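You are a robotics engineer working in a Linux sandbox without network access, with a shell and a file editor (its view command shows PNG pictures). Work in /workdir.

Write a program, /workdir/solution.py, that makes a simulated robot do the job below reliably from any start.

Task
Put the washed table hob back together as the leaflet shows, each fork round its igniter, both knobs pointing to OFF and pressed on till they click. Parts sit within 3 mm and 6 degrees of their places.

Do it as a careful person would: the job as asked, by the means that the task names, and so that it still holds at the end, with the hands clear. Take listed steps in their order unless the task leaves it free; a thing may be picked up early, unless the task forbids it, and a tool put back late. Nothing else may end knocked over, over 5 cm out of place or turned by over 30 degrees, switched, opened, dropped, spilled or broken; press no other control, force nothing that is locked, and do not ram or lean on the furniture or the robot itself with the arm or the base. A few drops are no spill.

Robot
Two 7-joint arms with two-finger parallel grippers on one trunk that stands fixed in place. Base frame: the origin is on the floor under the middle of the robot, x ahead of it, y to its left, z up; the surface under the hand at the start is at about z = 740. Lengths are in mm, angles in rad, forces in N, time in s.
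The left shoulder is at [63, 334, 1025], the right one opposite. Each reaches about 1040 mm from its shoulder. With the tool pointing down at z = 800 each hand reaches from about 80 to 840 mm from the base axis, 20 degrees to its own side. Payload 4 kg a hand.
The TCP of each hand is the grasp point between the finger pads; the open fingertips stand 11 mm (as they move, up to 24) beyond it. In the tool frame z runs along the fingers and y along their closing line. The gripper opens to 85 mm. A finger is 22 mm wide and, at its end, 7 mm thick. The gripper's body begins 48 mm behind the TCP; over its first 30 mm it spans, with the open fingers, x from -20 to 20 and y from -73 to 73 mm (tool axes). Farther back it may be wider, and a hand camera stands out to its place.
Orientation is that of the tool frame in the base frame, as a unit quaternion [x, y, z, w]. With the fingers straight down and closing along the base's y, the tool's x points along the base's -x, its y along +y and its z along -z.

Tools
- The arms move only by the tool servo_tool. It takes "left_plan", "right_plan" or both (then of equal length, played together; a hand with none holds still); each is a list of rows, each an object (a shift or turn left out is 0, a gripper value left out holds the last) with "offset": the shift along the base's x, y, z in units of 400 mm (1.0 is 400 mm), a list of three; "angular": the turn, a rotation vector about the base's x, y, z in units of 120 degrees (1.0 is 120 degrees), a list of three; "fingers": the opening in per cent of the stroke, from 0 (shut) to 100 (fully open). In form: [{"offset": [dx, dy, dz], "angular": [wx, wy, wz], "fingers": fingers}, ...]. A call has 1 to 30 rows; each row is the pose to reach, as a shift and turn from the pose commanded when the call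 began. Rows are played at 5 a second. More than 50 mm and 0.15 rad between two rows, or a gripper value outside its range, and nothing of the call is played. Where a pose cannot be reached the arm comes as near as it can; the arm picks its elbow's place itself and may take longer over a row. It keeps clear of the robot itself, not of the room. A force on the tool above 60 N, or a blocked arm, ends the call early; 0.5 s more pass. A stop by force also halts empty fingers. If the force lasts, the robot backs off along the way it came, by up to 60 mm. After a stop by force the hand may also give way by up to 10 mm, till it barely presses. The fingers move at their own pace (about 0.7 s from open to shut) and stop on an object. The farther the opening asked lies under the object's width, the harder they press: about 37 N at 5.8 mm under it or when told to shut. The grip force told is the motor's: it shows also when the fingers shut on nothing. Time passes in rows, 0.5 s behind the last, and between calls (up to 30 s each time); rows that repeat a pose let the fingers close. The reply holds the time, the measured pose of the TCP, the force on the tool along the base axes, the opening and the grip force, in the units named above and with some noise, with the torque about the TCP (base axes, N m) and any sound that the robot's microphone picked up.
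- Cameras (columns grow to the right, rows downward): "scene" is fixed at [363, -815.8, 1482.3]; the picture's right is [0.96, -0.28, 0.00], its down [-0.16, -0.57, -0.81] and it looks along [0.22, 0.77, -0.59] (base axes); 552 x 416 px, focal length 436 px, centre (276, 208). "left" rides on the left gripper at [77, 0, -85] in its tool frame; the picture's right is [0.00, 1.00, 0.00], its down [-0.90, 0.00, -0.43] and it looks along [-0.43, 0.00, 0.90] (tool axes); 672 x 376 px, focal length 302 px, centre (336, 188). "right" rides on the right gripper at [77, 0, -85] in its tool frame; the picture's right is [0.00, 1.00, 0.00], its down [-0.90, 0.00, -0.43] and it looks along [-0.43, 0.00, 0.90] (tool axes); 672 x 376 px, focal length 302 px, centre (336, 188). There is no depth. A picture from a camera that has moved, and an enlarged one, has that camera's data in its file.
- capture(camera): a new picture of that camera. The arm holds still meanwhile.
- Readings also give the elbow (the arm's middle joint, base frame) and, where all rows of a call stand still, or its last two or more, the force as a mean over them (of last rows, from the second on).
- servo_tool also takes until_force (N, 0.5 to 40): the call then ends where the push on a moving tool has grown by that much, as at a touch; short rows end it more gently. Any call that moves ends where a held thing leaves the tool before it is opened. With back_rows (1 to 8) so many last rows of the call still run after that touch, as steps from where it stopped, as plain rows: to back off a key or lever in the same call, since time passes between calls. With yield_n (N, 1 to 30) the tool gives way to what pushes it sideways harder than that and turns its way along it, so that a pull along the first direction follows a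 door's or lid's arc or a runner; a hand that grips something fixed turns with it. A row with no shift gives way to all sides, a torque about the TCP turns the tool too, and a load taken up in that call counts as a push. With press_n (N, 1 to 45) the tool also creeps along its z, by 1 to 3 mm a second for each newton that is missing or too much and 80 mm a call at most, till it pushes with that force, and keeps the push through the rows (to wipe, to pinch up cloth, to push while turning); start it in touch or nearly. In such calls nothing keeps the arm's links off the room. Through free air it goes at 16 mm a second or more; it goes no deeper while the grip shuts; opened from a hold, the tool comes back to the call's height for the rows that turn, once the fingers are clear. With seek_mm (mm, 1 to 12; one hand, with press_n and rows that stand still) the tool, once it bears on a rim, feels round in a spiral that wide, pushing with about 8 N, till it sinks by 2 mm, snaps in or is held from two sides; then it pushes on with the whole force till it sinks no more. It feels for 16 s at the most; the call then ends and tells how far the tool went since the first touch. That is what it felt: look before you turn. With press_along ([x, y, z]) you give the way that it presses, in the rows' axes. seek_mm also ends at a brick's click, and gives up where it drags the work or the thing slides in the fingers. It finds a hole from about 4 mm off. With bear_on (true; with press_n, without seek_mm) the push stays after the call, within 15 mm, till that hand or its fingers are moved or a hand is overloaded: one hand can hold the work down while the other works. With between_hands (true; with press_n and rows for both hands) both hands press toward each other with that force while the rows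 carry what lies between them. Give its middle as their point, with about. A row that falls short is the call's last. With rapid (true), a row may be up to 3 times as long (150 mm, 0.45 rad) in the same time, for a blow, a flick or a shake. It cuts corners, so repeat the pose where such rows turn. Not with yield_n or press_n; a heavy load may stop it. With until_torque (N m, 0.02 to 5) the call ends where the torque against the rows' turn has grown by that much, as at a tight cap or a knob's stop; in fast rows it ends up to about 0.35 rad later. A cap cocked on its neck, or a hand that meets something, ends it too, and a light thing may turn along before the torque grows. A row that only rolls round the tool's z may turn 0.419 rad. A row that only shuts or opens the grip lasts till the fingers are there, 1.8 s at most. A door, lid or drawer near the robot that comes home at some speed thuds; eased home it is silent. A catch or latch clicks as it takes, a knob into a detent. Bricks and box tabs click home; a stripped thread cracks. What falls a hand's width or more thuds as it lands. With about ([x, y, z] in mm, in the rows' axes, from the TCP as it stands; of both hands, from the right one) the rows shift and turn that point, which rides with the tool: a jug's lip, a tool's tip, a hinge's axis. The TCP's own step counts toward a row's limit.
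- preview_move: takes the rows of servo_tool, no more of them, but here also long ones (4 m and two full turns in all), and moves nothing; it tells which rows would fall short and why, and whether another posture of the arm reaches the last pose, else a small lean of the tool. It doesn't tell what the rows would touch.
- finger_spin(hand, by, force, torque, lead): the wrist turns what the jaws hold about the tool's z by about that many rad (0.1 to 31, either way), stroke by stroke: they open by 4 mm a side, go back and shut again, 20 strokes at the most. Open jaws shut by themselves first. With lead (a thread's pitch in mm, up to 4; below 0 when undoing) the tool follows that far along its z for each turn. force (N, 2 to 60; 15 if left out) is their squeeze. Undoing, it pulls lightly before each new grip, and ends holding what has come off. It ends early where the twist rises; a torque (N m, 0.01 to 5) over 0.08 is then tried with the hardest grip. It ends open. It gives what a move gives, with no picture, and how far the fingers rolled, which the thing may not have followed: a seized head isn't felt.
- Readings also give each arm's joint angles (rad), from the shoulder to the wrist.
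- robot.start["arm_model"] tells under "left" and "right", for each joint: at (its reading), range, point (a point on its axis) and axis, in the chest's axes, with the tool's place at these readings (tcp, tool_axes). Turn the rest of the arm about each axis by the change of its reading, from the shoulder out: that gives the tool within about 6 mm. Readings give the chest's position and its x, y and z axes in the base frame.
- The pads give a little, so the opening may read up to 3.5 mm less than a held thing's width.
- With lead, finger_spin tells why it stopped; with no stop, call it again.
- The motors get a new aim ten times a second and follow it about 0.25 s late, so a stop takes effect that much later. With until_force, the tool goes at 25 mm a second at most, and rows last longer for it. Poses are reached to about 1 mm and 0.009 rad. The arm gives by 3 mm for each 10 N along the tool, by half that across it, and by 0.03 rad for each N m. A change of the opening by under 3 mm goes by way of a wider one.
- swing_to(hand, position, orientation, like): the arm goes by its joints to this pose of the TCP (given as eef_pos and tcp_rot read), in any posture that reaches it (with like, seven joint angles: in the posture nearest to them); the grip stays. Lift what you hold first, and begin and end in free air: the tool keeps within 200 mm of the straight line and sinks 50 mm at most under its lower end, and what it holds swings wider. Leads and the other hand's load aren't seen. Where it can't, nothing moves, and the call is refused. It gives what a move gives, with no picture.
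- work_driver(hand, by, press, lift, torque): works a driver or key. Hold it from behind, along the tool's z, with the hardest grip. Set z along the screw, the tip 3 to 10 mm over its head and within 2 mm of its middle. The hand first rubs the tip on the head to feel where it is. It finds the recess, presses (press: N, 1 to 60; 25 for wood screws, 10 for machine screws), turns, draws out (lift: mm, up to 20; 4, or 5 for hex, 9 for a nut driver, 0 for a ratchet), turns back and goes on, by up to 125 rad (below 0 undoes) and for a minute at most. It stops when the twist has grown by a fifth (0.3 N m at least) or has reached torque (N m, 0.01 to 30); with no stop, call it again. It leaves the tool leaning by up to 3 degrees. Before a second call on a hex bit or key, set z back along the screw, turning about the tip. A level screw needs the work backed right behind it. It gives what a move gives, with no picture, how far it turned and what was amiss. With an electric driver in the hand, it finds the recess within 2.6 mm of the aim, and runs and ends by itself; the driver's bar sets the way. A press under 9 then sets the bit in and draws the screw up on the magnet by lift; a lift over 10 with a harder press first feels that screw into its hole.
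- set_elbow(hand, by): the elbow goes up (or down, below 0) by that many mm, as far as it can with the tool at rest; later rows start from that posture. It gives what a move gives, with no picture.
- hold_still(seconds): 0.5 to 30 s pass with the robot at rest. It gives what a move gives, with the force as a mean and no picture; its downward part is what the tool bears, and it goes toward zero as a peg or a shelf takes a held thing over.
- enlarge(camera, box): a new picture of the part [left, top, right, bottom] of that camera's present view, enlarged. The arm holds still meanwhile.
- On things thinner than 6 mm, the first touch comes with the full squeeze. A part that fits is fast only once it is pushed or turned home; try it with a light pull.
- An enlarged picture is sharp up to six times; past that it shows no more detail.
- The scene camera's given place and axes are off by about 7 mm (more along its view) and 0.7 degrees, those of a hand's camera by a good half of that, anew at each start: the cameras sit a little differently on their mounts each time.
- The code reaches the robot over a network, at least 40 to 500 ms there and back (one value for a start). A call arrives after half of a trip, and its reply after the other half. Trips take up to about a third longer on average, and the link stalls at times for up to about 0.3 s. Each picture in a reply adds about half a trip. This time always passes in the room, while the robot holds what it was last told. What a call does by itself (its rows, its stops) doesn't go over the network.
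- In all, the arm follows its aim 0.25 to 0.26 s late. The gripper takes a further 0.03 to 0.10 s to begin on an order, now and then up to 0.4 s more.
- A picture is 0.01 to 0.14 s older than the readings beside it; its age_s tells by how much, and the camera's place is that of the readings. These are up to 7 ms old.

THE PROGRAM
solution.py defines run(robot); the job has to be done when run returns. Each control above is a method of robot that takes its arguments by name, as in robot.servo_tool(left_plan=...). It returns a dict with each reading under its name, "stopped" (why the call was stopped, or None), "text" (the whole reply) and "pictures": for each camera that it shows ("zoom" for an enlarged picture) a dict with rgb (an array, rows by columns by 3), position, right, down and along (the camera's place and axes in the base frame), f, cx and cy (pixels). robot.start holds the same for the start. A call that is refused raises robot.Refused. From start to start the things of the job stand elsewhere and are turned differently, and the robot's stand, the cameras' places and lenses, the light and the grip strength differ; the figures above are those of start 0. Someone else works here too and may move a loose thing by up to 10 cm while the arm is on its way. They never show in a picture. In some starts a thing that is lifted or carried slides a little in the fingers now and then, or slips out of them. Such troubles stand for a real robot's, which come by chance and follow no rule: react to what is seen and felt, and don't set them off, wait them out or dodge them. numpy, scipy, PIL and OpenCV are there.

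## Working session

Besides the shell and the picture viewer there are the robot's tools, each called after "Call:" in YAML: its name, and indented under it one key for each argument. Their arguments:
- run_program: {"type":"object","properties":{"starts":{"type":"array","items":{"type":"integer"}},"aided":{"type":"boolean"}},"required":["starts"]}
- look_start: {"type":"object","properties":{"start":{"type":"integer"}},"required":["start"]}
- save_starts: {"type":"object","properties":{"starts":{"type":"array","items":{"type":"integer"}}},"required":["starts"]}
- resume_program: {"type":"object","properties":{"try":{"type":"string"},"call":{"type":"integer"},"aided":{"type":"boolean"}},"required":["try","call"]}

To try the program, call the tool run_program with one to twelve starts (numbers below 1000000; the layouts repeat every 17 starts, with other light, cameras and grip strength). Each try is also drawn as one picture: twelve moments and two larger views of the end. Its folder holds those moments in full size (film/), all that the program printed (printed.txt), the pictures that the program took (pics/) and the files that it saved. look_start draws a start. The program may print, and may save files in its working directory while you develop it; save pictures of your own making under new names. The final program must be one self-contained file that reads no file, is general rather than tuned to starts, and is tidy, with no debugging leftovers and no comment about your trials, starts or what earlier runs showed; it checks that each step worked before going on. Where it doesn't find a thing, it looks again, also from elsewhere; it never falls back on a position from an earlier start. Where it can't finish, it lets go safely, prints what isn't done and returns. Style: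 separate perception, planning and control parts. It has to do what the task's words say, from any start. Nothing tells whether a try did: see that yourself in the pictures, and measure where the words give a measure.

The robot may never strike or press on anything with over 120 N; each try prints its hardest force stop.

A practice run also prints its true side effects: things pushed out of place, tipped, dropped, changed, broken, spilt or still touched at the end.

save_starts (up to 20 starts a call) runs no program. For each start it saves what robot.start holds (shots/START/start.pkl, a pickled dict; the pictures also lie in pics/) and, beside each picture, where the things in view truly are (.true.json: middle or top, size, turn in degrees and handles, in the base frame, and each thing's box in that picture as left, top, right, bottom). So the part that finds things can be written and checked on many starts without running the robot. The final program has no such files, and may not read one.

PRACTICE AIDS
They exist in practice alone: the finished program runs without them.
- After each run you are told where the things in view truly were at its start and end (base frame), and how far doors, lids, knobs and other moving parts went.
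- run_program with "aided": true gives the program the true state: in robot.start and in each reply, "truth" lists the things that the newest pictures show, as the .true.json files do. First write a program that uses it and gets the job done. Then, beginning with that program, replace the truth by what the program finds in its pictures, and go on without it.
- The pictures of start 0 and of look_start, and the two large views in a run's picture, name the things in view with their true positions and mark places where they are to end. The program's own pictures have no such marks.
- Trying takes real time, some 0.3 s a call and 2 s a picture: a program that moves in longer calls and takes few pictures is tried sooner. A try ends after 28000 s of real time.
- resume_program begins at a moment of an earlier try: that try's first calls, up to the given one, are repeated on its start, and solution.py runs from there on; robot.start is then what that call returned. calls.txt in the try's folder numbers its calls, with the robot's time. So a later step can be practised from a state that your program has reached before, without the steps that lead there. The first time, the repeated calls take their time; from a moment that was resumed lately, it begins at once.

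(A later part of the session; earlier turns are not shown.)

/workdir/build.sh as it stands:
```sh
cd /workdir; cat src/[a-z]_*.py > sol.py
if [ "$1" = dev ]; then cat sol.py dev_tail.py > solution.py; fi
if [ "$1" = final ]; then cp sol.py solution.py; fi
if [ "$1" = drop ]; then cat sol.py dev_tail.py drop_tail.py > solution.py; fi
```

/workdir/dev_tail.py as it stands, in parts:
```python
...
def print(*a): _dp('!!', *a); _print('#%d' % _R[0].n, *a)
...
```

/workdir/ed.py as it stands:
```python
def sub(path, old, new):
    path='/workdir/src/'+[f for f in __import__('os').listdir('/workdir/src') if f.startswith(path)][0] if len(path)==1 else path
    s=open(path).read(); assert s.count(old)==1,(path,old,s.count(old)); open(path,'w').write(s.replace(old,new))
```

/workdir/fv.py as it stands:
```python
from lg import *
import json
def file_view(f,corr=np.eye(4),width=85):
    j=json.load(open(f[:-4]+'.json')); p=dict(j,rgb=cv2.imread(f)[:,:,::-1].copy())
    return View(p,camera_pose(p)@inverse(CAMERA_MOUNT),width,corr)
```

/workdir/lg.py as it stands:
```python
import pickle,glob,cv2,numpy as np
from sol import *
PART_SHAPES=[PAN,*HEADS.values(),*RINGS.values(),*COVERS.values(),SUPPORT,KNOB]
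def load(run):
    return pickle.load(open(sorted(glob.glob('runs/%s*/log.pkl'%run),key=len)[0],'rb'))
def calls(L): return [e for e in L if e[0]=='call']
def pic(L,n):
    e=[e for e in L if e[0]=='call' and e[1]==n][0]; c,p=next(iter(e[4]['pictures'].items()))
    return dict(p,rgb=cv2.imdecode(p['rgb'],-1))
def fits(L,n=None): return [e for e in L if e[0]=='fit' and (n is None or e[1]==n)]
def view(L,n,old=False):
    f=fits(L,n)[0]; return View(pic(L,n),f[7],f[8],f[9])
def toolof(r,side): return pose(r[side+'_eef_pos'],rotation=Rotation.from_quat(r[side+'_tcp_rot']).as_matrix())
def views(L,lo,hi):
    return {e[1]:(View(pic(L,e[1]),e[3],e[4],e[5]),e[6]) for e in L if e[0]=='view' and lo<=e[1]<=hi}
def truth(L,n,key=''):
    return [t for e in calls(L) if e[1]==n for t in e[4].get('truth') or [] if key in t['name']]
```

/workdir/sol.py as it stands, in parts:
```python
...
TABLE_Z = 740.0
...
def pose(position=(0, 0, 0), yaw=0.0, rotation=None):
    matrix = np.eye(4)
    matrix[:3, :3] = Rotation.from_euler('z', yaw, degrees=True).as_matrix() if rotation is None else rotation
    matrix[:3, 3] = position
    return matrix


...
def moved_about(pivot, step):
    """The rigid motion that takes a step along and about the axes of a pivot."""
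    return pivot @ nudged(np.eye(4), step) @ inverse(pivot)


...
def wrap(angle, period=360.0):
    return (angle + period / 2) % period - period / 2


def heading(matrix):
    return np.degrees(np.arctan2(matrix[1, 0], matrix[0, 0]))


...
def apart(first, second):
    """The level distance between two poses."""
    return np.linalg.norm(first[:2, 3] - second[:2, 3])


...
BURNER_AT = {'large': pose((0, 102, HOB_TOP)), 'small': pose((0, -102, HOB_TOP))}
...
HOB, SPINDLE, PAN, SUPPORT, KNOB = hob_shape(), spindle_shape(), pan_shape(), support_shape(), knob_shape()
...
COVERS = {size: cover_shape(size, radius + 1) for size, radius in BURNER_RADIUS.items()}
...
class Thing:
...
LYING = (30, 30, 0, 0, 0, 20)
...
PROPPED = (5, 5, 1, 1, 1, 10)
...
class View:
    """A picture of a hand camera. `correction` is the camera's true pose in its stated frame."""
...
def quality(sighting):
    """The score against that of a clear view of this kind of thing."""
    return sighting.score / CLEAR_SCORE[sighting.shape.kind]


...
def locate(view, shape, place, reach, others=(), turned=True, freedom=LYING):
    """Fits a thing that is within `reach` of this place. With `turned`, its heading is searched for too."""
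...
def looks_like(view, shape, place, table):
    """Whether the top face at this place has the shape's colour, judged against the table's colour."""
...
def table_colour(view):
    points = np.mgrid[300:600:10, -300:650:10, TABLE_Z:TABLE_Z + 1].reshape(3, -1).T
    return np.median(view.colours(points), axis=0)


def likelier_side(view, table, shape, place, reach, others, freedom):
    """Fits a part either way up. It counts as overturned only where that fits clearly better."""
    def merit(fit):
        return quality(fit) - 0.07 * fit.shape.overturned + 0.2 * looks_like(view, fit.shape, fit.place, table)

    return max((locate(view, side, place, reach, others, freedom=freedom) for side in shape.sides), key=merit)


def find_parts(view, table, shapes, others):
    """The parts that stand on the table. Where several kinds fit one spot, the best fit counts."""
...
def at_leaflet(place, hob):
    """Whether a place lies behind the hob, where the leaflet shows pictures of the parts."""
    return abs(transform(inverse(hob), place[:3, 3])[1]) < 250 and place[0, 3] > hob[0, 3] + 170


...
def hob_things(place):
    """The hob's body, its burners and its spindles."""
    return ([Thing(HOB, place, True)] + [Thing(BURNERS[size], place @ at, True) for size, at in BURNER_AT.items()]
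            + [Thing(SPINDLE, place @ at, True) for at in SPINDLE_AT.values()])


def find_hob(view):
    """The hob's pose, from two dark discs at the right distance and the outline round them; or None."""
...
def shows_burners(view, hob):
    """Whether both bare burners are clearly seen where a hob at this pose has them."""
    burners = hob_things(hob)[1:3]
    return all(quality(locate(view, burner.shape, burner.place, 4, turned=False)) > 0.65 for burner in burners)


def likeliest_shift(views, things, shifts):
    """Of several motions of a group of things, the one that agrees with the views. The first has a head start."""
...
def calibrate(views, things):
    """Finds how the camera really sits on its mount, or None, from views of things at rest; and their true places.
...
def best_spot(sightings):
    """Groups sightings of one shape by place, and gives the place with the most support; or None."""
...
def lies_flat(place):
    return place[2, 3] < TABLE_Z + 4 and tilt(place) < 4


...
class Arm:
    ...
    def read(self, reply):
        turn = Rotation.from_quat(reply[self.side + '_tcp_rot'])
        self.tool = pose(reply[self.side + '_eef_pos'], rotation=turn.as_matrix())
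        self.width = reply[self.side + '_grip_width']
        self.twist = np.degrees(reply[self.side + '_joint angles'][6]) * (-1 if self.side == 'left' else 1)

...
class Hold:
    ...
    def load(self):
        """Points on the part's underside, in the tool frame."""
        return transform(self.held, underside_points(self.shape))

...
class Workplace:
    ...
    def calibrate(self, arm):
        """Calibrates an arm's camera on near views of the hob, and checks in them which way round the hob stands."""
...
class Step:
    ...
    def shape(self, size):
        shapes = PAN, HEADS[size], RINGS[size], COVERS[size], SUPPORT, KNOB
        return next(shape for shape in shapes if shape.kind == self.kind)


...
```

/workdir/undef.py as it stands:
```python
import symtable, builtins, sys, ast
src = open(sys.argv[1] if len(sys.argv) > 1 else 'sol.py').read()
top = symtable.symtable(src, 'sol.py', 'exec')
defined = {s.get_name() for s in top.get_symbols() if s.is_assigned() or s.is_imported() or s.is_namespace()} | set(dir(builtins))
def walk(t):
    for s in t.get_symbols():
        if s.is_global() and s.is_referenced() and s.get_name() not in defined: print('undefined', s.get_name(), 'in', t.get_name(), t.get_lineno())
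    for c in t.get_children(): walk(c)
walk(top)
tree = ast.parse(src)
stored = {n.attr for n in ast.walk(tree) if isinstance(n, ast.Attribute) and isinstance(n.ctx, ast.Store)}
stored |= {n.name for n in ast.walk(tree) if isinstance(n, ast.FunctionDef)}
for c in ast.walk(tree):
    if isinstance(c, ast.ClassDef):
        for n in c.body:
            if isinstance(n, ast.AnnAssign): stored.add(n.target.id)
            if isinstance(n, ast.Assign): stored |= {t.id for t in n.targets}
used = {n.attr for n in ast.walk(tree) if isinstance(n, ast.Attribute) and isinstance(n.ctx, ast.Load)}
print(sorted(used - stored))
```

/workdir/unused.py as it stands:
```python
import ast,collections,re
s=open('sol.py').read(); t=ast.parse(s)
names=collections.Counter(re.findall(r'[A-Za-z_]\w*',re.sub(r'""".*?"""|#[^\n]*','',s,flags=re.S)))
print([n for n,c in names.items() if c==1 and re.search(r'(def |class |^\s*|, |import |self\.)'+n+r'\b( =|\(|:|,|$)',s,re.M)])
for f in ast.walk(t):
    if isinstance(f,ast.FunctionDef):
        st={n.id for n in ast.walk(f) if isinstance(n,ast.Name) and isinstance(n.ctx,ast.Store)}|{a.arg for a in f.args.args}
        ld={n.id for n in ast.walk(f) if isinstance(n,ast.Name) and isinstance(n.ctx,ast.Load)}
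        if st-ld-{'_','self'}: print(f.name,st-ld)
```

View /workdir/m.png

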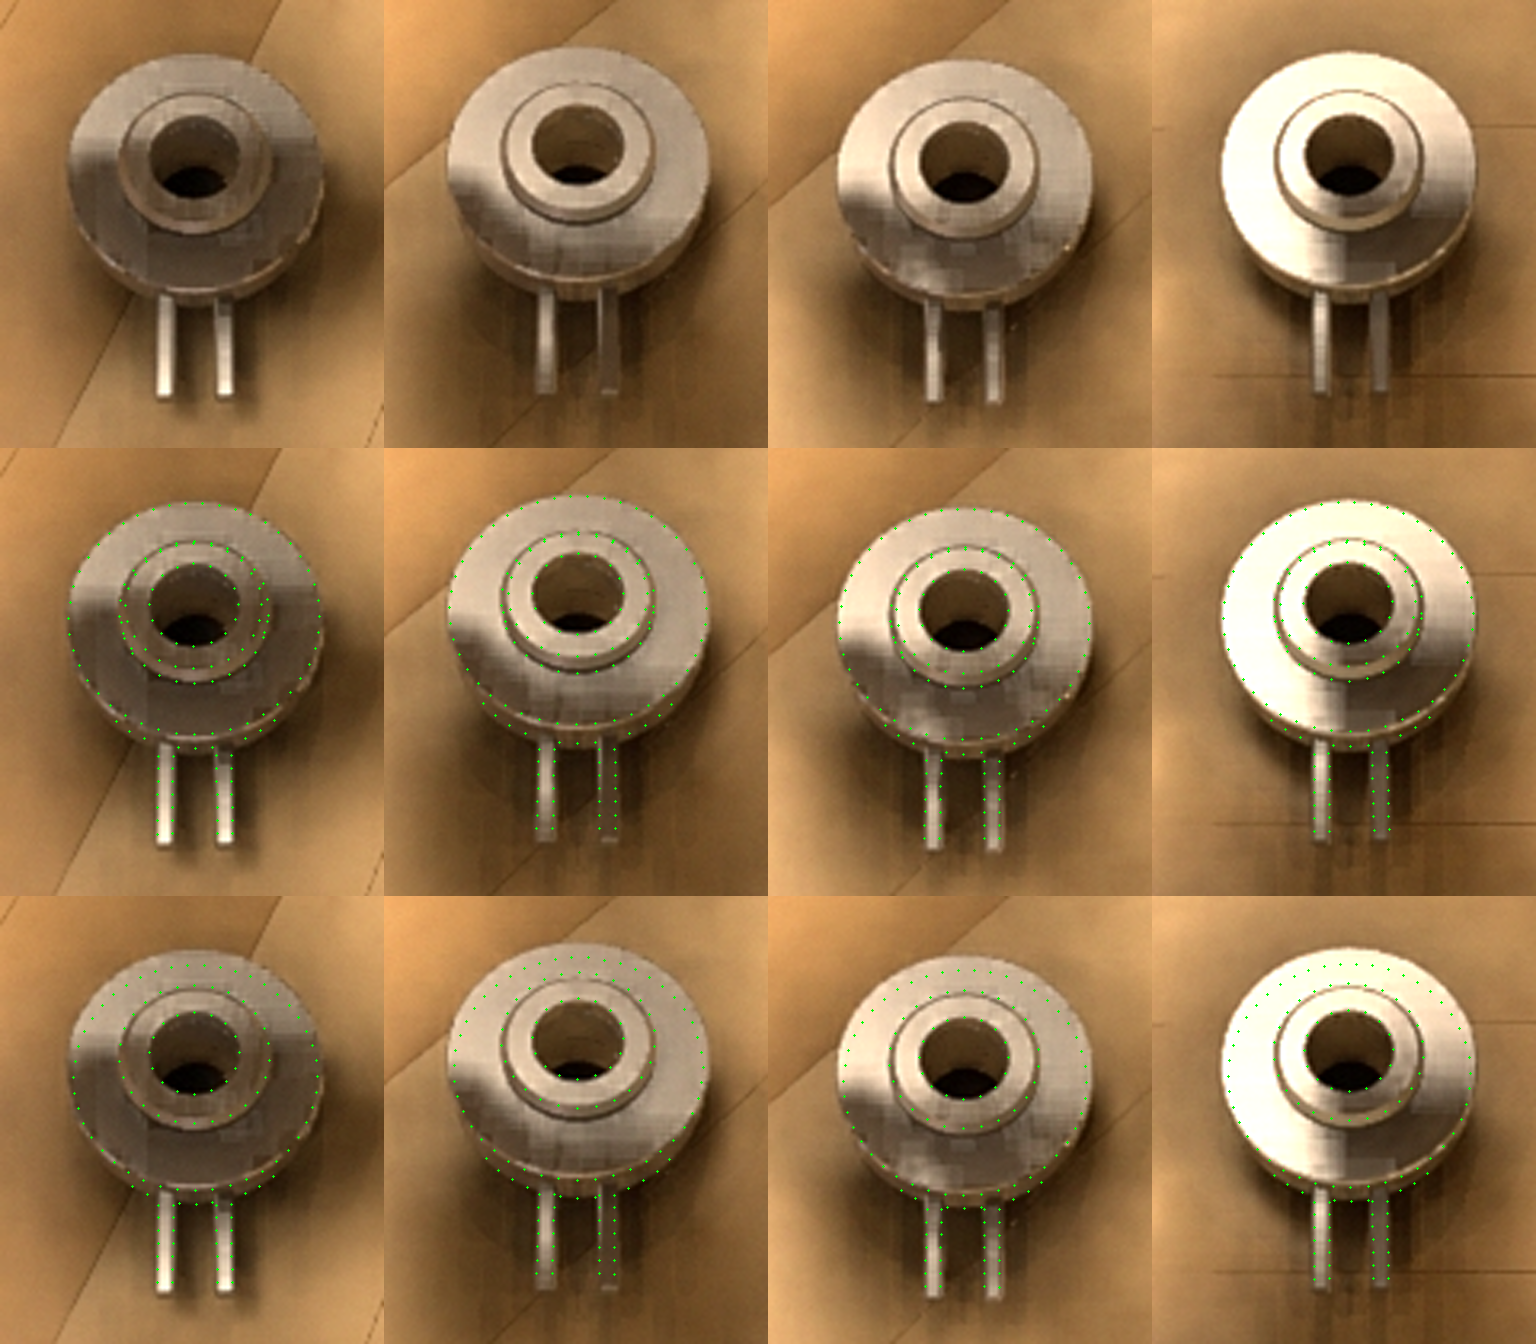

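```bash
cd /workdir && cat > t104.py <<'E'
from lg import *
import collections,os
from sol import *
names={s.name:s for p in PART_SHAPES for s in p.sides}
rows=collections.defaultdict(list)
for f in sorted(glob.glob('runs/*/log.pkl')):
    try: L=pickle.load(open(f,'rb'))
    except Exception as e: print(f,e); continue
    tables={e[1]:e[6] for e in L if e[0]=='view' and len(e)>6}
    seen=set()
    for e in L:
        if e[0]=='fit' and len(e)>12 and e[11]=='confirm' and e[1] not in seen and e[3] in names and names[e[3]].reverse and e[1] in tables:
            seen.add(e[1])
            s=names[e[3]]; up=s.reverse if s.overturned else s
            try: v=View(pic(L,e[1]),e[7],e[8],e[9])
            except Exception: continue
            flat=lies_flat(e[4])
            fs=[locate(v,x,e[4],12 if flat else 5,(),freedom=LYING if flat else PROPPED) for x in up.sides]
            ll=[bool(looks_like(v,x.shape,x.place,tables[e[1]])) for x in fs]
            rows[up.kind].append((f.split('/')[1],e[1],s.overturned,flat,round(quality(fs[0]),2),round(quality(fs[1]),2),ll,round(apart(fs[0].place,fs[1].place),1)))
pickle.dump(dict(rows),open('sides.pkl','wb'))
for k,r in rows.items():
    d=np.array([x[4]-x[5] for x in r]); print(k,len(r),np.percentile(d,[0,2,5,25,50,75]).round(2))
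    for x in r:
        if x[4]-x[5]<0.1 or (x[6][1] and not x[6][0]): print('   ',x)
E
time python3 t104.py
```

```text
head 121 [-0.33 -0.27  0.    0.19  0.31  0.4 ]
    ('024_start32', 95, False, np.True_, np.float64(0.84), np.float64(0.79), [True, True], np.float64(0.1))
    ('026_start17', 190, False, np.True_, np.float64(0.84), np.float64(0.75), [True, True], np.float64(0.2))
    ('027_start42', 99, False, np.True_, np.float64(0.94), np.float64(0.87), [True, True], np.float64(0.1))
    ('027_start47', 69, False, np.True_, np.float64(0.05), np.float64(0.07), [False, False], np.float64(10.8))
    ('030_start37', 171, False, np.True_, np.float64(0.63), np.float64(0.95), [True, True], np.float64(4.5))
    ('030_start37', 175, True, np.True_, np.float64(0.52), np.float64(0.75), [True, True], np.float64(0.2))
    ('030_start39', 230, False, np.True_, np.float64(0.66), np.float64(0.94), [True, True], np.float64(2.2))
    ('030_start39', 234, True, np.True_, np.float64(0.7), np.float64(0.96), [True, True], np.float64(1.7))
    ('030_start42', 234, False, np.True_, np.float64(0.83), np.float64(1.16), [True, True], np.float64(1.0))
    ('031_start56', 71, False, np.True_, np.float64(0.04), np.float64(0.04), [False, False], np.float64(1.8))
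    ('032_start5', 97, False, np.True_, np.float64(0.86), np.float64(0.57), [False, True], np.float64(1.3))
    ('037_start9', 155, False, np.False_, np.float64(0.74), np.float64(0.67), [True, True], np.float64(0.8))
ring 114 [-0.41 -0.27  0.06  0.29  0.35  0.4 ]
    ('026_start7', 296, False, np.False_, np.float64(0.89), np.float64(0.98), [True, True], np.float64(0.9))
    ('030_start37', 241, False, np.True_, np.float64(0.83), np.float64(1.2), [True, True], np.float64(0.2))
    ('030_start39', 272, False, np.True_, np.float64(0.72), np.float64(1.13), [True, True], np.float64(0.6))
    ('030_start42', 139, False, np.False_, np.float64(0.81), np.float64(0.96), [True, True], np.float64(1.6))
    ('030_start42', 160, False, np.False_, np.float64(0.14), np.float64(0.15), [False, False], np.float64(8.4))
    ('030_start42', 164, False, np.True_, np.float64(0.81), np.float64(1.12), [True, True], np.float64(0.1))
    ('037_start11', 168, False, np.False_, np.float64(0.92), np.float64(0.83), [True, True], np.float64(2.4))
    ('037_start7', 164, False, np.False_, np.float64(0.93), np.float64(0.84), [True, True], np.float64(0.2))
cover 125 [-0.17 -0.15 -0.04  0.3   0.35  0.4 ]
    ('030_start37', 278, False, np.True_, np.float64(0.76), np.float64(0.91), [False, True], np.float64(3.2))
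    ('030_start37', 291, True, np.True_, np.float64(0.82), np.float64(0.97), [False, True], np.float64(3.4))
    ('030_start39', 142, False, np.False_, np.float64(0.34), np.float64(0.3), [False, False], np.float64(5.5))
    ('030_start42', 313, False, np.True_, np.float64(0.88), np.float64(0.95), [False, True], np.float64(2.4))
    ('031_start59', 159, False, np.True_, np.float64(0.98), np.float64(0.57), [False, True], np.float64(2.3))
    ('037_start7', 301, False, np.False_, np.float64(0.28), np.float64(0.33), [False, False], np.float64(11.2))
    ('037_start7', 359, False, np.False_, np.float64(0.27), np.float64(0.32), [False, False], np.float64(5.9))
    ('037_start7', 411, False, np.False_, np.float64(0.67), np.float64(0.67), [False, True], np.float64(1.7))
    ('037_start7', 417, False, np.False_, np.float64(0.74), np.float64(0.59), [False, True], np.float64(3.8))
    ('037_start7', 445, False, np.True_, np.float64(0.68), np.float64(0.83), [False, True], np.float64(2.8))
    ('037_start9', 356, True, np.False_, np.float64(0.69), np.float64(0.67), [True, True], np.float64(3.3))
    ('037_start9', 388, False, np.True_, np.float64(0.66), np.float64(0.83), [False, True], np.float64(3.0))
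knob 103 [-0.65 -0.57 -0.46  0.49  0.54  0.58]
    ('030_start37', 439, False, np.True_, np.float64(0.31), np.float64(0.88), [True, True], np.float64(5.3))
    ('030_start37', 451, True, np.True_, np.float64(0.27), np.float64(0.89), [True, True], np.float64(11.4))
    ('030_start39', 402, False, np.True_, np.float64(0.25), np.float64(0.77), [True, True], np.float64(1.2))
    ('030_start39', 414, True, np.True_, np.float64(0.26), np.float64(0.82), [True, True], np.float64(7.7))
    ('030_start42', 393, False, np.True_, np.float64(0.3), np.float64(0.84), [True, True], np.float64(0.7))
    ('030_start42', 403, True, np.True_, np.float64(0.25), np.float64(0.9), [True, True], np.float64(7.0))
    ('031_start53', 208, False, np.True_, np.float64(0.22), np.float64(0.18), [True, True], np.float64(9.1))
real	0m41.916s
user	0m39.322s
sys	0m1.384s
```

```bash
cd /workdir && python3 - <<'E'
from ed import sub
sub('c','''    """Fits a part either way up. It counts as overturned only where that fits clearly better."""
    def merit(fit):
        return quality(fit) - 0.07 * fit.shape.overturned + 0.2 * looks_like(view, fit.shape, fit.place, table)
''','''    """Fits a part either way up. It counts as overturned only where that fits clearly better.

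    A cover's outline is much the same both ways, so there it also counts where its plain face is.
    """
    def merit(fit):
        plain = shape.kind == 'cover' and looks_like(view, fit.shape, fit.place, table)
        return quality(fit) - 0.07 * fit.shape.overturned + 0.2 * plain
''')
E
sh build.sh none
cat > t105.py <<'E'
from lg import *
import collections
rows=collections.defaultdict(list)
for f in sorted(glob.glob('runs/*/log.pkl')):
    if int(f.split('/')[1][:3])<26: continue
    L=pickle.load(open(f,'rb'))
    m=[e for e in L if e[0]=='mis' and e[3]=='inspect' and len(e)>6]
    # first entry of each pair is the level fit
    for e in m[::2]:
        rows[e[2]].append((round(apart(e[5],e[6]),2),f.split('/')[1],e[1]))
for k,r in rows.items():
    d=np.array([x[0] for x in r]); print(k,len(r),np.percentile(d,[25,50,75,90,97,100]).round(2),sorted(r)[-4:])
E
python3 t105.py; cat src/d_planning.py | sed -n 1,150p
```

```text
drip pan 143 [0.34 0.5  0.85 1.07 1.33 2.23] [(np.float64(1.36), '027_start47', 233), (np.float64(1.43), '037_start9', 386), (np.float64(1.45), '026_start7', 210), (np.float64(2.23), '032_start3', 136)]
large burner head 43 [0.38 0.55 0.8  0.95 1.05 1.29] [(np.float64(1.0), '030_start37', 211), (np.float64(1.04), '026_start7', 206), (np.float64(1.05), '031_start61', 120), (np.float64(1.29), '027_start34', 96)]
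small burner head 41 [0.35 0.48 0.79 0.93 1.11 2.36] [(np.float64(1.05), '027_start39', 98), (np.float64(1.07), '026_start7', 315), (np.float64(1.12), '032_start5', 163), (np.float64(2.36), '032_start3', 136)]
large flame ring 41 [0.36 0.57 0.69 0.8  0.85 0.89] [(np.float64(0.83), '030_start42', 283), (np.float64(0.84), '037_start7', 206), (np.float64(0.85), '027_start35', 108), (np.float64(0.89), '037_start9', 382)]
small flame ring 41 [0.35 0.53 0.66 0.79 1.5  2.19] [(np.float64(0.81), '031_start59', 143), (np.float64(0.82), '032_start5', 179), (np.float64(1.67), '031_start57', 232), (np.float64(2.19), '031_start61', 194)]
large flame cover 77 [0.44 0.73 1.06 1.38 1.61 1.75] [(np.float64(1.55), '031_start57', 228), (np.float64(1.64), '031_start61', 289), (np.float64(1.72), '037_start9', 574), (np.float64(1.75), '031_start57', 302)]
small flame cover 75 [0.32 0.51 0.86 1.24 1.56 3.28] [(np.float64(1.53), '032_start6', 222), (np.float64(1.57), '031_start51', 173), (np.float64(3.04), '031_start57', 210), (np.float64(3.28), '031_start57', 206)]
pan support 139 [0.34 0.55 0.75 1.   1.15 1.28] [(np.float64(1.17), '027_start50', 229), (np.float64(1.18), '031_start53', 230), (np.float64(1.2), '027_start39', 225), (np.float64(1.28), '037_start9', 574)]
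hob knob 131 [0.16 0.3  0.43 0.6  0.74 1.22] [(np.float64(0.76), '030_start39', 400), (np.float64(0.84), '027_start35', 226), (np.float64(0.96), '032_start3', 267), (np.float64(1.22), '032_start3', 254)]
# ======================================================================================
# Planning: which arm takes a part in which grip, and the way through the air
# ======================================================================================

SHOULDERS = {'left': np.array([60.0, 330.0, 1025.0]), 'right': np.array([60.0, -330.0, 1025.0])}
UPPER_ARM, FOREARM, WRIST_TO_TCP = 421.0, 314.0, 309.5
REST_JOINTS = np.array([-27.0, 6, 0, 111, 0, 63, 0])     # of either arm when parked, with the elbow up

# By how much the fingers are wider than the part on their way to it, and away from it.
TAKING_ROOM = {'pan': 8, 'head': 18, 'ring': 18, 'cover': 18, 'support': 22, 'knob': 18}
LEAVING_ROOM = {'pan': 5, 'head': 12, 'ring': 12, 'cover': 12, 'support': 14, 'knob': 12}
TIGHT_COST = 10.0           # of going down round a part with the fingers hardly wider than it
DETOUR_COST = 8.0           # of setting a part down on the way and taking it anew


def hand_pose(position, yaw=0.0, lean=0.0, roll=0.0):
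    """The tool pointing down, with its camera toward `yaw` and its fingertips leaning that way by `lean`."""
    turn = Rotation.from_euler('ZYX', [yaw, -lean, roll], degrees=True)
    return pose(position, rotation=turn.as_matrix() * (1, -1, -1))


def bearing(side, position):
    offset = np.asarray(position) - SHOULDERS[side]
    return np.degrees(np.arctan2(offset[..., 1], offset[..., 0]))


def excess(value, limit, scale):
    return (np.maximum(value - limit, 0) / scale) ** 2


def posture_cost(side, tools, rise=50.0):
    """How awkward these tool poses, and those up to `rise` above them, are for the arm. Infinite out of reach."""
    fingers = tools[:, :3, 2]
    wrist = tools[:, :3, 3] - WRIST_TO_TCP * fingers - SHOULDERS[side]
    near, far = np.linalg.norm(wrist, axis=1), np.linalg.norm(wrist + (0, 0, rise), axis=1)
    outward = wrist * (1, 1, 0) / np.linalg.norm(wrist[:, :2], axis=1, keepdims=True)
    sideways = np.cross((0, 0, 1), outward)
    opening = np.arccos(np.clip((UPPER_ARM ** 2 + near ** 2 - FOREARM ** 2) / (2 * UPPER_ARM * near), -1, 1))
    elevation = (np.arcsin(wrist[:, 2] / near) + opening)[:, None]
    forearm = (wrist - UPPER_ARM * (np.cos(elevation) * outward + np.sin(elevation) * (0, 0, 1))) / FOREARM
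    hinge = np.cross(forearm, fingers)
    bend = np.degrees(np.arcsin(np.clip((hinge * sideways).sum(1), -1, 1)))
    last_joint = np.degrees(np.abs(np.arctan2((hinge * tools[:, :3, 0]).sum(1), -(hinge * tools[:, :3, 1]).sum(1))))
    yaw = np.degrees(np.arctan2(tools[:, 1, 0], tools[:, 0, 0]))
    twist = np.maximum(last_joint, np.abs(wrap(yaw - bearing(side, tools[:, :3, 3]))))
    fold = np.degrees(np.arccos(np.clip((forearm * fingers).sum(1), -1, 1)))
    aside = wrist[:, 1] * np.sign(SHOULDERS[side][1])
    strains = [(far, 695, 15, 727), (-near, -300, 25, -255),        # the arm is stretched, or folded
               (-bend, -18, 10, -3), (fold, 105, 6, 117),           # the wrist is straight, or folded
               (twist, 120, 25, 166),                               # the hand is turned far round
               (aside, 330, 40, 430), (-aside, 480, 60, 630)]       # the arm points far outward, or across
    return (twist / 200) ** 2 + sum(np.where(value < limit, excess(value, easy, scale), np.inf)
                                    for value, easy, scale, limit in strains)


def hand_points(width):
    """Points on the underside of the fingers, the gripper's body and the camera, in the tool frame."""
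    tip = fingertip_reach(width)
    points = [(x, side * (width / 2 + y), tip - up) for x in np.linspace(-11, 11, 5) for side in (-1, 1)
              for y, up in ((0, 0), (7, 0), (12, 15), (15, 30), (23, 40), (30, 48))]
    for x_span, y, z in (((-20, 20), 73, -48), ((-20, 20), 73, -78), ((-58, -35), 30, -73), ((62, 95), 18, -68)):
        points += itertools.product(np.linspace(*x_span, 4), np.linspace(-y, y, int(y / 5.5) + 1), [z])
    return np.array(points)


def underside_points(shape):
    """Points that fill the underside of a part, in its own frame."""
    radius = max(shape.radius, 40 if shape.kind == 'head' else 0)
    return np.vstack([circle(r, 0)[::3, :3] for r in np.linspace(radius, 5, int(radius / 15) + 1)])


def clearances(thing, points):
    """For each solid of a thing: how far beside it the points are, and how far above its top."""
    for kind, frame, size in thing.shape.solids:
        x, y, z = np.moveaxis(transform(inverse(thing.place @ frame), points), -1, 0)
        spans = [(np.hypot(x, y), *size[:2])] if kind == 'tube' else [(x, *size[:2]), (y, *size[2:4])]
        yield np.sqrt(sum((value - np.clip(value, low, high)) ** 2 for value, low, high in spans)), z - size[-1]


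def placed_points(tools, points):
    return np.einsum('nij,mj->nmi', tools[:, :3, :3], points) + tools[:, None, :3, 3]


def crowding_cost(tools, width, things):
    """How close the hand comes to the things when it is lowered to these poses. Infinite where it touches one."""
    points, cost = placed_points(tools, hand_points(width)), np.zeros(len(tools))
    for thing in things:
        if np.linalg.norm(tools[:, :2, 3] - thing.place[:2, 3], axis=1).min() < thing.shape.radius + 130:
            distances = [np.hypot(beside, np.maximum(above, 0)) for beside, above in clearances(thing, points)]
            room = np.min(distances, axis=(0, 2))
            cost += np.where(room < 1.5, np.inf, excess(-room, -14, 6))
    return cost


def lift_needed(tools, points, things, margin):
    """How far each tool pose has to rise for the points on it to pass over the table and the things."""
    points = placed_points(tools, points)
    lift = TABLE_Z + margin - points[..., 2].min(1)
    for thing in things:
        for beside, above in clearances(thing, points):
            lift = np.maximum(lift, np.where(beside < margin, margin - above, -np.inf).max(1))
    return np.maximum(lift, 0)


@dataclass(eq=False)
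class Grip:
    taking: np.ndarray      # the tool's pose in the part's frame as the fingers shut
    holding: np.ndarray     # and once the part hangs in them
    width: float            # the opening on the part
    cost: float


def rim_grip(side):
    """A pinch on a pan's sloping rim, with one fingertip set on the table. The pan swings till the pads lie flat."""
    def stance(tip, roll):
        return hand_pose(tip, -90 * side, 0, -roll * side) @ pose((0, 0, -fingertip_reach(0)))

    return Grip(stance((72, 0, 3), 22), stance((71.5, 0, 5.5), 36.5), 4.2, 0.0)


def grips(shape):
    """The ways to hold a part. The fingertips always stay above its underside."""
    def grip(point, yaw, width, lean, cost=0.0):
        pads = np.add(point, (0, 0, 4 + 11 * np.sin(np.radians(abs(lean)))))
        tool = hand_pose(pads, yaw, lean) @ pose((0, 0, 4 - fingertip_reach(width)))
        return Grip(tool, tool, width, cost + (lean / 14) ** 2 * (2 if lean < 0 else 1))

    leans = (0, 5, 10, 15, 20)
    if shape is PAN:
        return [rim_grip(side) for side in (-1, 1)]
    if shape is SUPPORT:
        return [grip((48, 0, 42), 180, 6.6, lean) for lean in (*leans, 25, 30, 37, 45)]
    if shape is KNOB.reverse:
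        return [grip((0, 0, 8), 0, 35.6, lean) for lean in (0, 25, 50)]
    if shape is KNOB:
        by_bar = [grip((0, 0, 14.5), yaw, 11.9, lean) for yaw in (0, 180) for lean in (-20, -10, *leans, 25, 30)]
        by_skirt = [grip((0, 0, 2), yaw, 35.6, lean, 25) for yaw in range(0, 360, 45) for lean in (0, 15)]
        return by_bar + by_skirt
    if shape.kind == 'head':
        by_rim = [grip((0, 0, 6), yaw + skew, 2 * shape.radius, lean, (skew / 40) ** 2)
                  for yaw in (0, 180) for skew in range(-45, 46, 15) for lean in (-10, *leans)]
        by_fork = [grip((20 - shape.radius / 2, 0, 6), yaw, 40 + shape.radius, lean, 25)
                   for yaw in (-90, 90) for lean in (0, 15)]
        return by_rim + by_fork
    return [grip((0, 0, 2 if shape.kind == 'ring' else 4), 0, 2 * shape.radius, lean) for lean in leans]


def drawn_back(shape, stance, width):
    """A tool pose in the part's frame, drawn back between the fingers till they are just above the part."""
    way = np.array([0, 0, 1]) - stance[2, 1] * stance[:3, 1]
```

```bash
cd /workdir && cat > endm.py <<'E'
"""Measures the end state of a run from its own pictures."""
from fv import *
import sys,re
def measure(run):
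    fs=sorted(f for f in glob.glob('runs/%s/pics/*.png'%run) if 'scene' not in f)
    side=lambda f: f[:-4].split('_')[-1]
    early=fs[:14]
    hob=None
    for f in early[2:]:
        v=file_view(f); h=find_hob(v)
        if h is not None and shows_burners(v,h): hob=h; break
    corr={}; things=hob_things(hob); hobs={}
    for s in ('right','left'):
        vs=[file_view(f) for f in early if side(f)==s]
        c=calibrate(vs,things)
        hb=things[0].place
        things=hob_things(likeliest_shift(vs,things[1:3],[np.eye(4),moved_about(hb,np.r_[0,0,0,0,0,180])])@hb)
        corr[s]=c; hobs[s]=things[0].place
    last=fs[-8:]; out=[]
    for k,size in enumerate(BURNER_AT):
        vs=[]
        for f in last[2*k:2*k+2]:
            if corr[side(f)] is None: return None
            vs.append(file_view(f,corr[side(f)])); hb=hobs[side(f)]
        b=(hb@BURNER_AT[size])[:3,3]
        for shape,z in ((COVERS[size],81),(SUPPORT,50)):
            p=pose(np.r_[b[:2],TABLE_Z+z],heading(hb)+45)
            f=locate(vs[0],shape,p,5,turned=False)
            out.append('%s %s %.1f q%.2f'%(size,shape.kind,apart(f.place,p),quality(f))+(' h%.1f'%wrap(heading(f.place)-heading(p),90) if shape is SUPPORT else ''))
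    return out
for r in sys.argv[1:]:
    try: print(r,measure(r))
    except Exception as e: print(r,'err',e)
E
time python3 endm.py $(ls runs | grep ^040)
```

```text
040_start100 None
040_start101 None
040_start102 None
040_start103 None
040_start104 None
040_start105 None
040_start106 None
040_start107 None
040_start108 None
040_start109 None
040_start110 None
040_start99 None
real	0m14.486s
user	0m13.964s
sys	0m0.597s
```

```bash
cd /workdir && ls runs/040_start110/pics | grep png | head -20 | tr '\n' ' '; python3 - <<'E'
import re
s=open('endm.py').read()
s=s.replace("early=fs[:14]","early=fs[:14]")
s=s.replace("""    corr={}; things=hob_things(hob); hobs={}
""","""    corr={}; things=hob_things(hob); hobs={}
    sights=[]
    for f in early[:6]:
        v=file_view(f); sights+=find_parts(v,table_colour(file_view(early[0])),PART_SHAPES,things)
    loose=[]
    for sh in PART_SHAPES:
        p=best_spot([x for x in sights if x.shape is sh and not at_leaflet(x.place,hob) and apart(x.place,hob)>150])
        if p is not None: loose.append(Thing(sh,p))
""").replace("c=calibrate(vs,things)","c=calibrate(vs,things+loose)")
open('endm.py','w').write(s)
E
time python3 endm.py $(ls runs | grep ^040)
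```

```text
000_left.png 000_right.png 000_scene.png 011_left.png 014_left.png 019_right.png 021_right.png 024_right.png 026_right.png 031_right.png 034_right.png 040_left.png 042_left.png 046_left.png 049_left.png 052_left.png 061_left.png 066_left.png 070_left.png 075_right.png 040_start100 ['large cover 1.1 q1.11', 'large support 0.3 q0.98 h-0.0', 'small cover 1.0 q1.13', 'small support 1.5 q1.00 h-0.4']
040_start101 ['large cover 0.7 q1.09', 'large support 1.4 q1.00 h0.4', 'small cover 0.3 q1.14', 'small support 0.8 q1.01 h0.2']
040_start102 ['large cover 2.3 q0.96', 'large support 2.1 q0.96 h-0.1', 'small cover 0.8 q1.03', 'small support 0.3 q0.99 h-0.1']
040_start103 ['large cover 1.0 q1.06', 'large support 0.5 q0.97 h-0.2', 'small cover 0.4 q1.09', 'small support 0.3 q0.96 h0.1']
040_start104 ['large cover 1.3 q0.97', 'large support 1.0 q0.93 h0.1', 'small cover 0.5 q1.10', 'small support 0.4 q0.99 h-0.2']
040_start105 ['large cover 1.2 q1.08', 'large support 1.0 q1.00 h-0.1', 'small cover 1.1 q1.12', 'small support 0.5 q0.99 h0.0']
040_start106 ['large cover 0.6 q1.03', 'large support 0.7 q0.96 h0.2', 'small cover 1.2 q1.04', 'small support 0.7 q0.91 h0.0']
040_start107 ['large cover 0.2 q1.09', 'large support 1.6 q1.00 h0.2', 'small cover 0.6 q1.12', 'small support 0.6 q1.01 h-0.1']
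040_start108 ['large cover 0.7 q1.06', 'large support 1.1 q1.01 h-0.3', 'small cover 0.3 q1.10', 'small support 0.2 q0.98 h0.1']
040_start109 ['large cover 0.7 q1.07', 'large support 1.2 q1.01 h-0.0', 'small cover 0.6 q1.12', 'small support 0.2 q1.02 h0.0']
040_start110 ['large cover 0.2 q1.09', 'large support 0.4 q0.99 h-0.5', 'small cover 2.0 q1.09', 'small support 1.2 q0.98 h-0.1']
040_start99 ['large cover 0.2 q1.06', 'large support 0.1 q0.98 h-0.2', 'small cover 0.8 q1.09', 'small support 0.6 q0.97 h-0.1']
real	2m8.819s
user	2m8.463s
sys	0m0.541s
```

```bash
cd /workdir && sh build.sh final && diff solution.py final_v5.py; python3 undef.py; python3 unused.py; python3 -c "import solution"; awk 'length>120' solution.py | wc -l; cp solution.py final_v6.py; cp -r src src_v6; md5sum solution.py
```

```text
563,566c563
<     """Fits a part either way up. It counts as overturned only where that fits clearly better.
< 
<     A cover's outline is much the same both ways, so there it also counts where its plain face is.
<     """
---
>     """Fits a part either way up. It counts as overturned only where that fits clearly better."""
568,569c565
<         plain = shape.kind == 'cover' and looks_like(view, fit.shape, fit.place, table)
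<         return quality(fit) - 0.07 * fit.shape.overturned + 0.2 * plain
---
>         return quality(fit) - 0.07 * fit.shape.overturned + 0.2 * looks_like(view, fit.shape, fit.place, table)
['BORDER_CONSTANT', 'BORDER_REPLICATE', 'CV_32F', 'GaussianBlur', 'INTER_LINEAR', 'Refused', 'Sobel', 'T', 'abs', 'accumulate', 'add', 'any', 'append', 'arange', 'arccos', 'arcsin', 'arctan2', 'argmax', 'argmin', 'argsort', 'argwhere', 'array', 'as_euler', 'as_matrix', 'as_quat', 'as_rotvec', 'asarray', 'broadcast_to', 'c_', 'capture', 'clip', 'concatenate', 'convexHull', 'cos', 'cross', 'cumsum', 'default_rng', 'degrees', 'diff', 'dilate', 'einsum', 'erode', 'exp', 'fillConvexPoly', 'filter2D', 'float32', 'from_euler', 'from_matrix', 'from_quat', 'from_rotvec', 'fromkeys', 'full', 'fun', 'geomspace', 'get', 'hstack', 'hypot', 'imag', 'indices', 'inf', 'insert', 'int32', 'interp', 'isfinite', 'items', 'join', 'linalg', 'linspace', 'log', 'magnitude', 'max', 'maximum', 'maximum_filter1d', 'mean', 'median', 'mgrid', 'min', 'minimum', 'moveaxis', 'multiply', 'ndarray', 'norm', 'normal', 'ones', 'ones_like', 'permutations', 'pi', 'pop', 'product', 'ptp', 'r_', 'radians', 'random', 'ravel', 'real', 'remap', 'repeat', 'reshape', 'servo_tool', 'sign', 'sin', 'solve', 'sort', 'sqrt', 'sum', 'suppress', 'svd', 'swing_to', 'takewhile', 'tile', 'tolist', 'transpose', 'uint8', 'unique', 'update', 'values', 'vstack', 'where', 'x', 'zeros']
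['__post_init__', 'set', 'break', 'run']
0
065f11075adadbf987a12b705a0d3b81  solution.py
```

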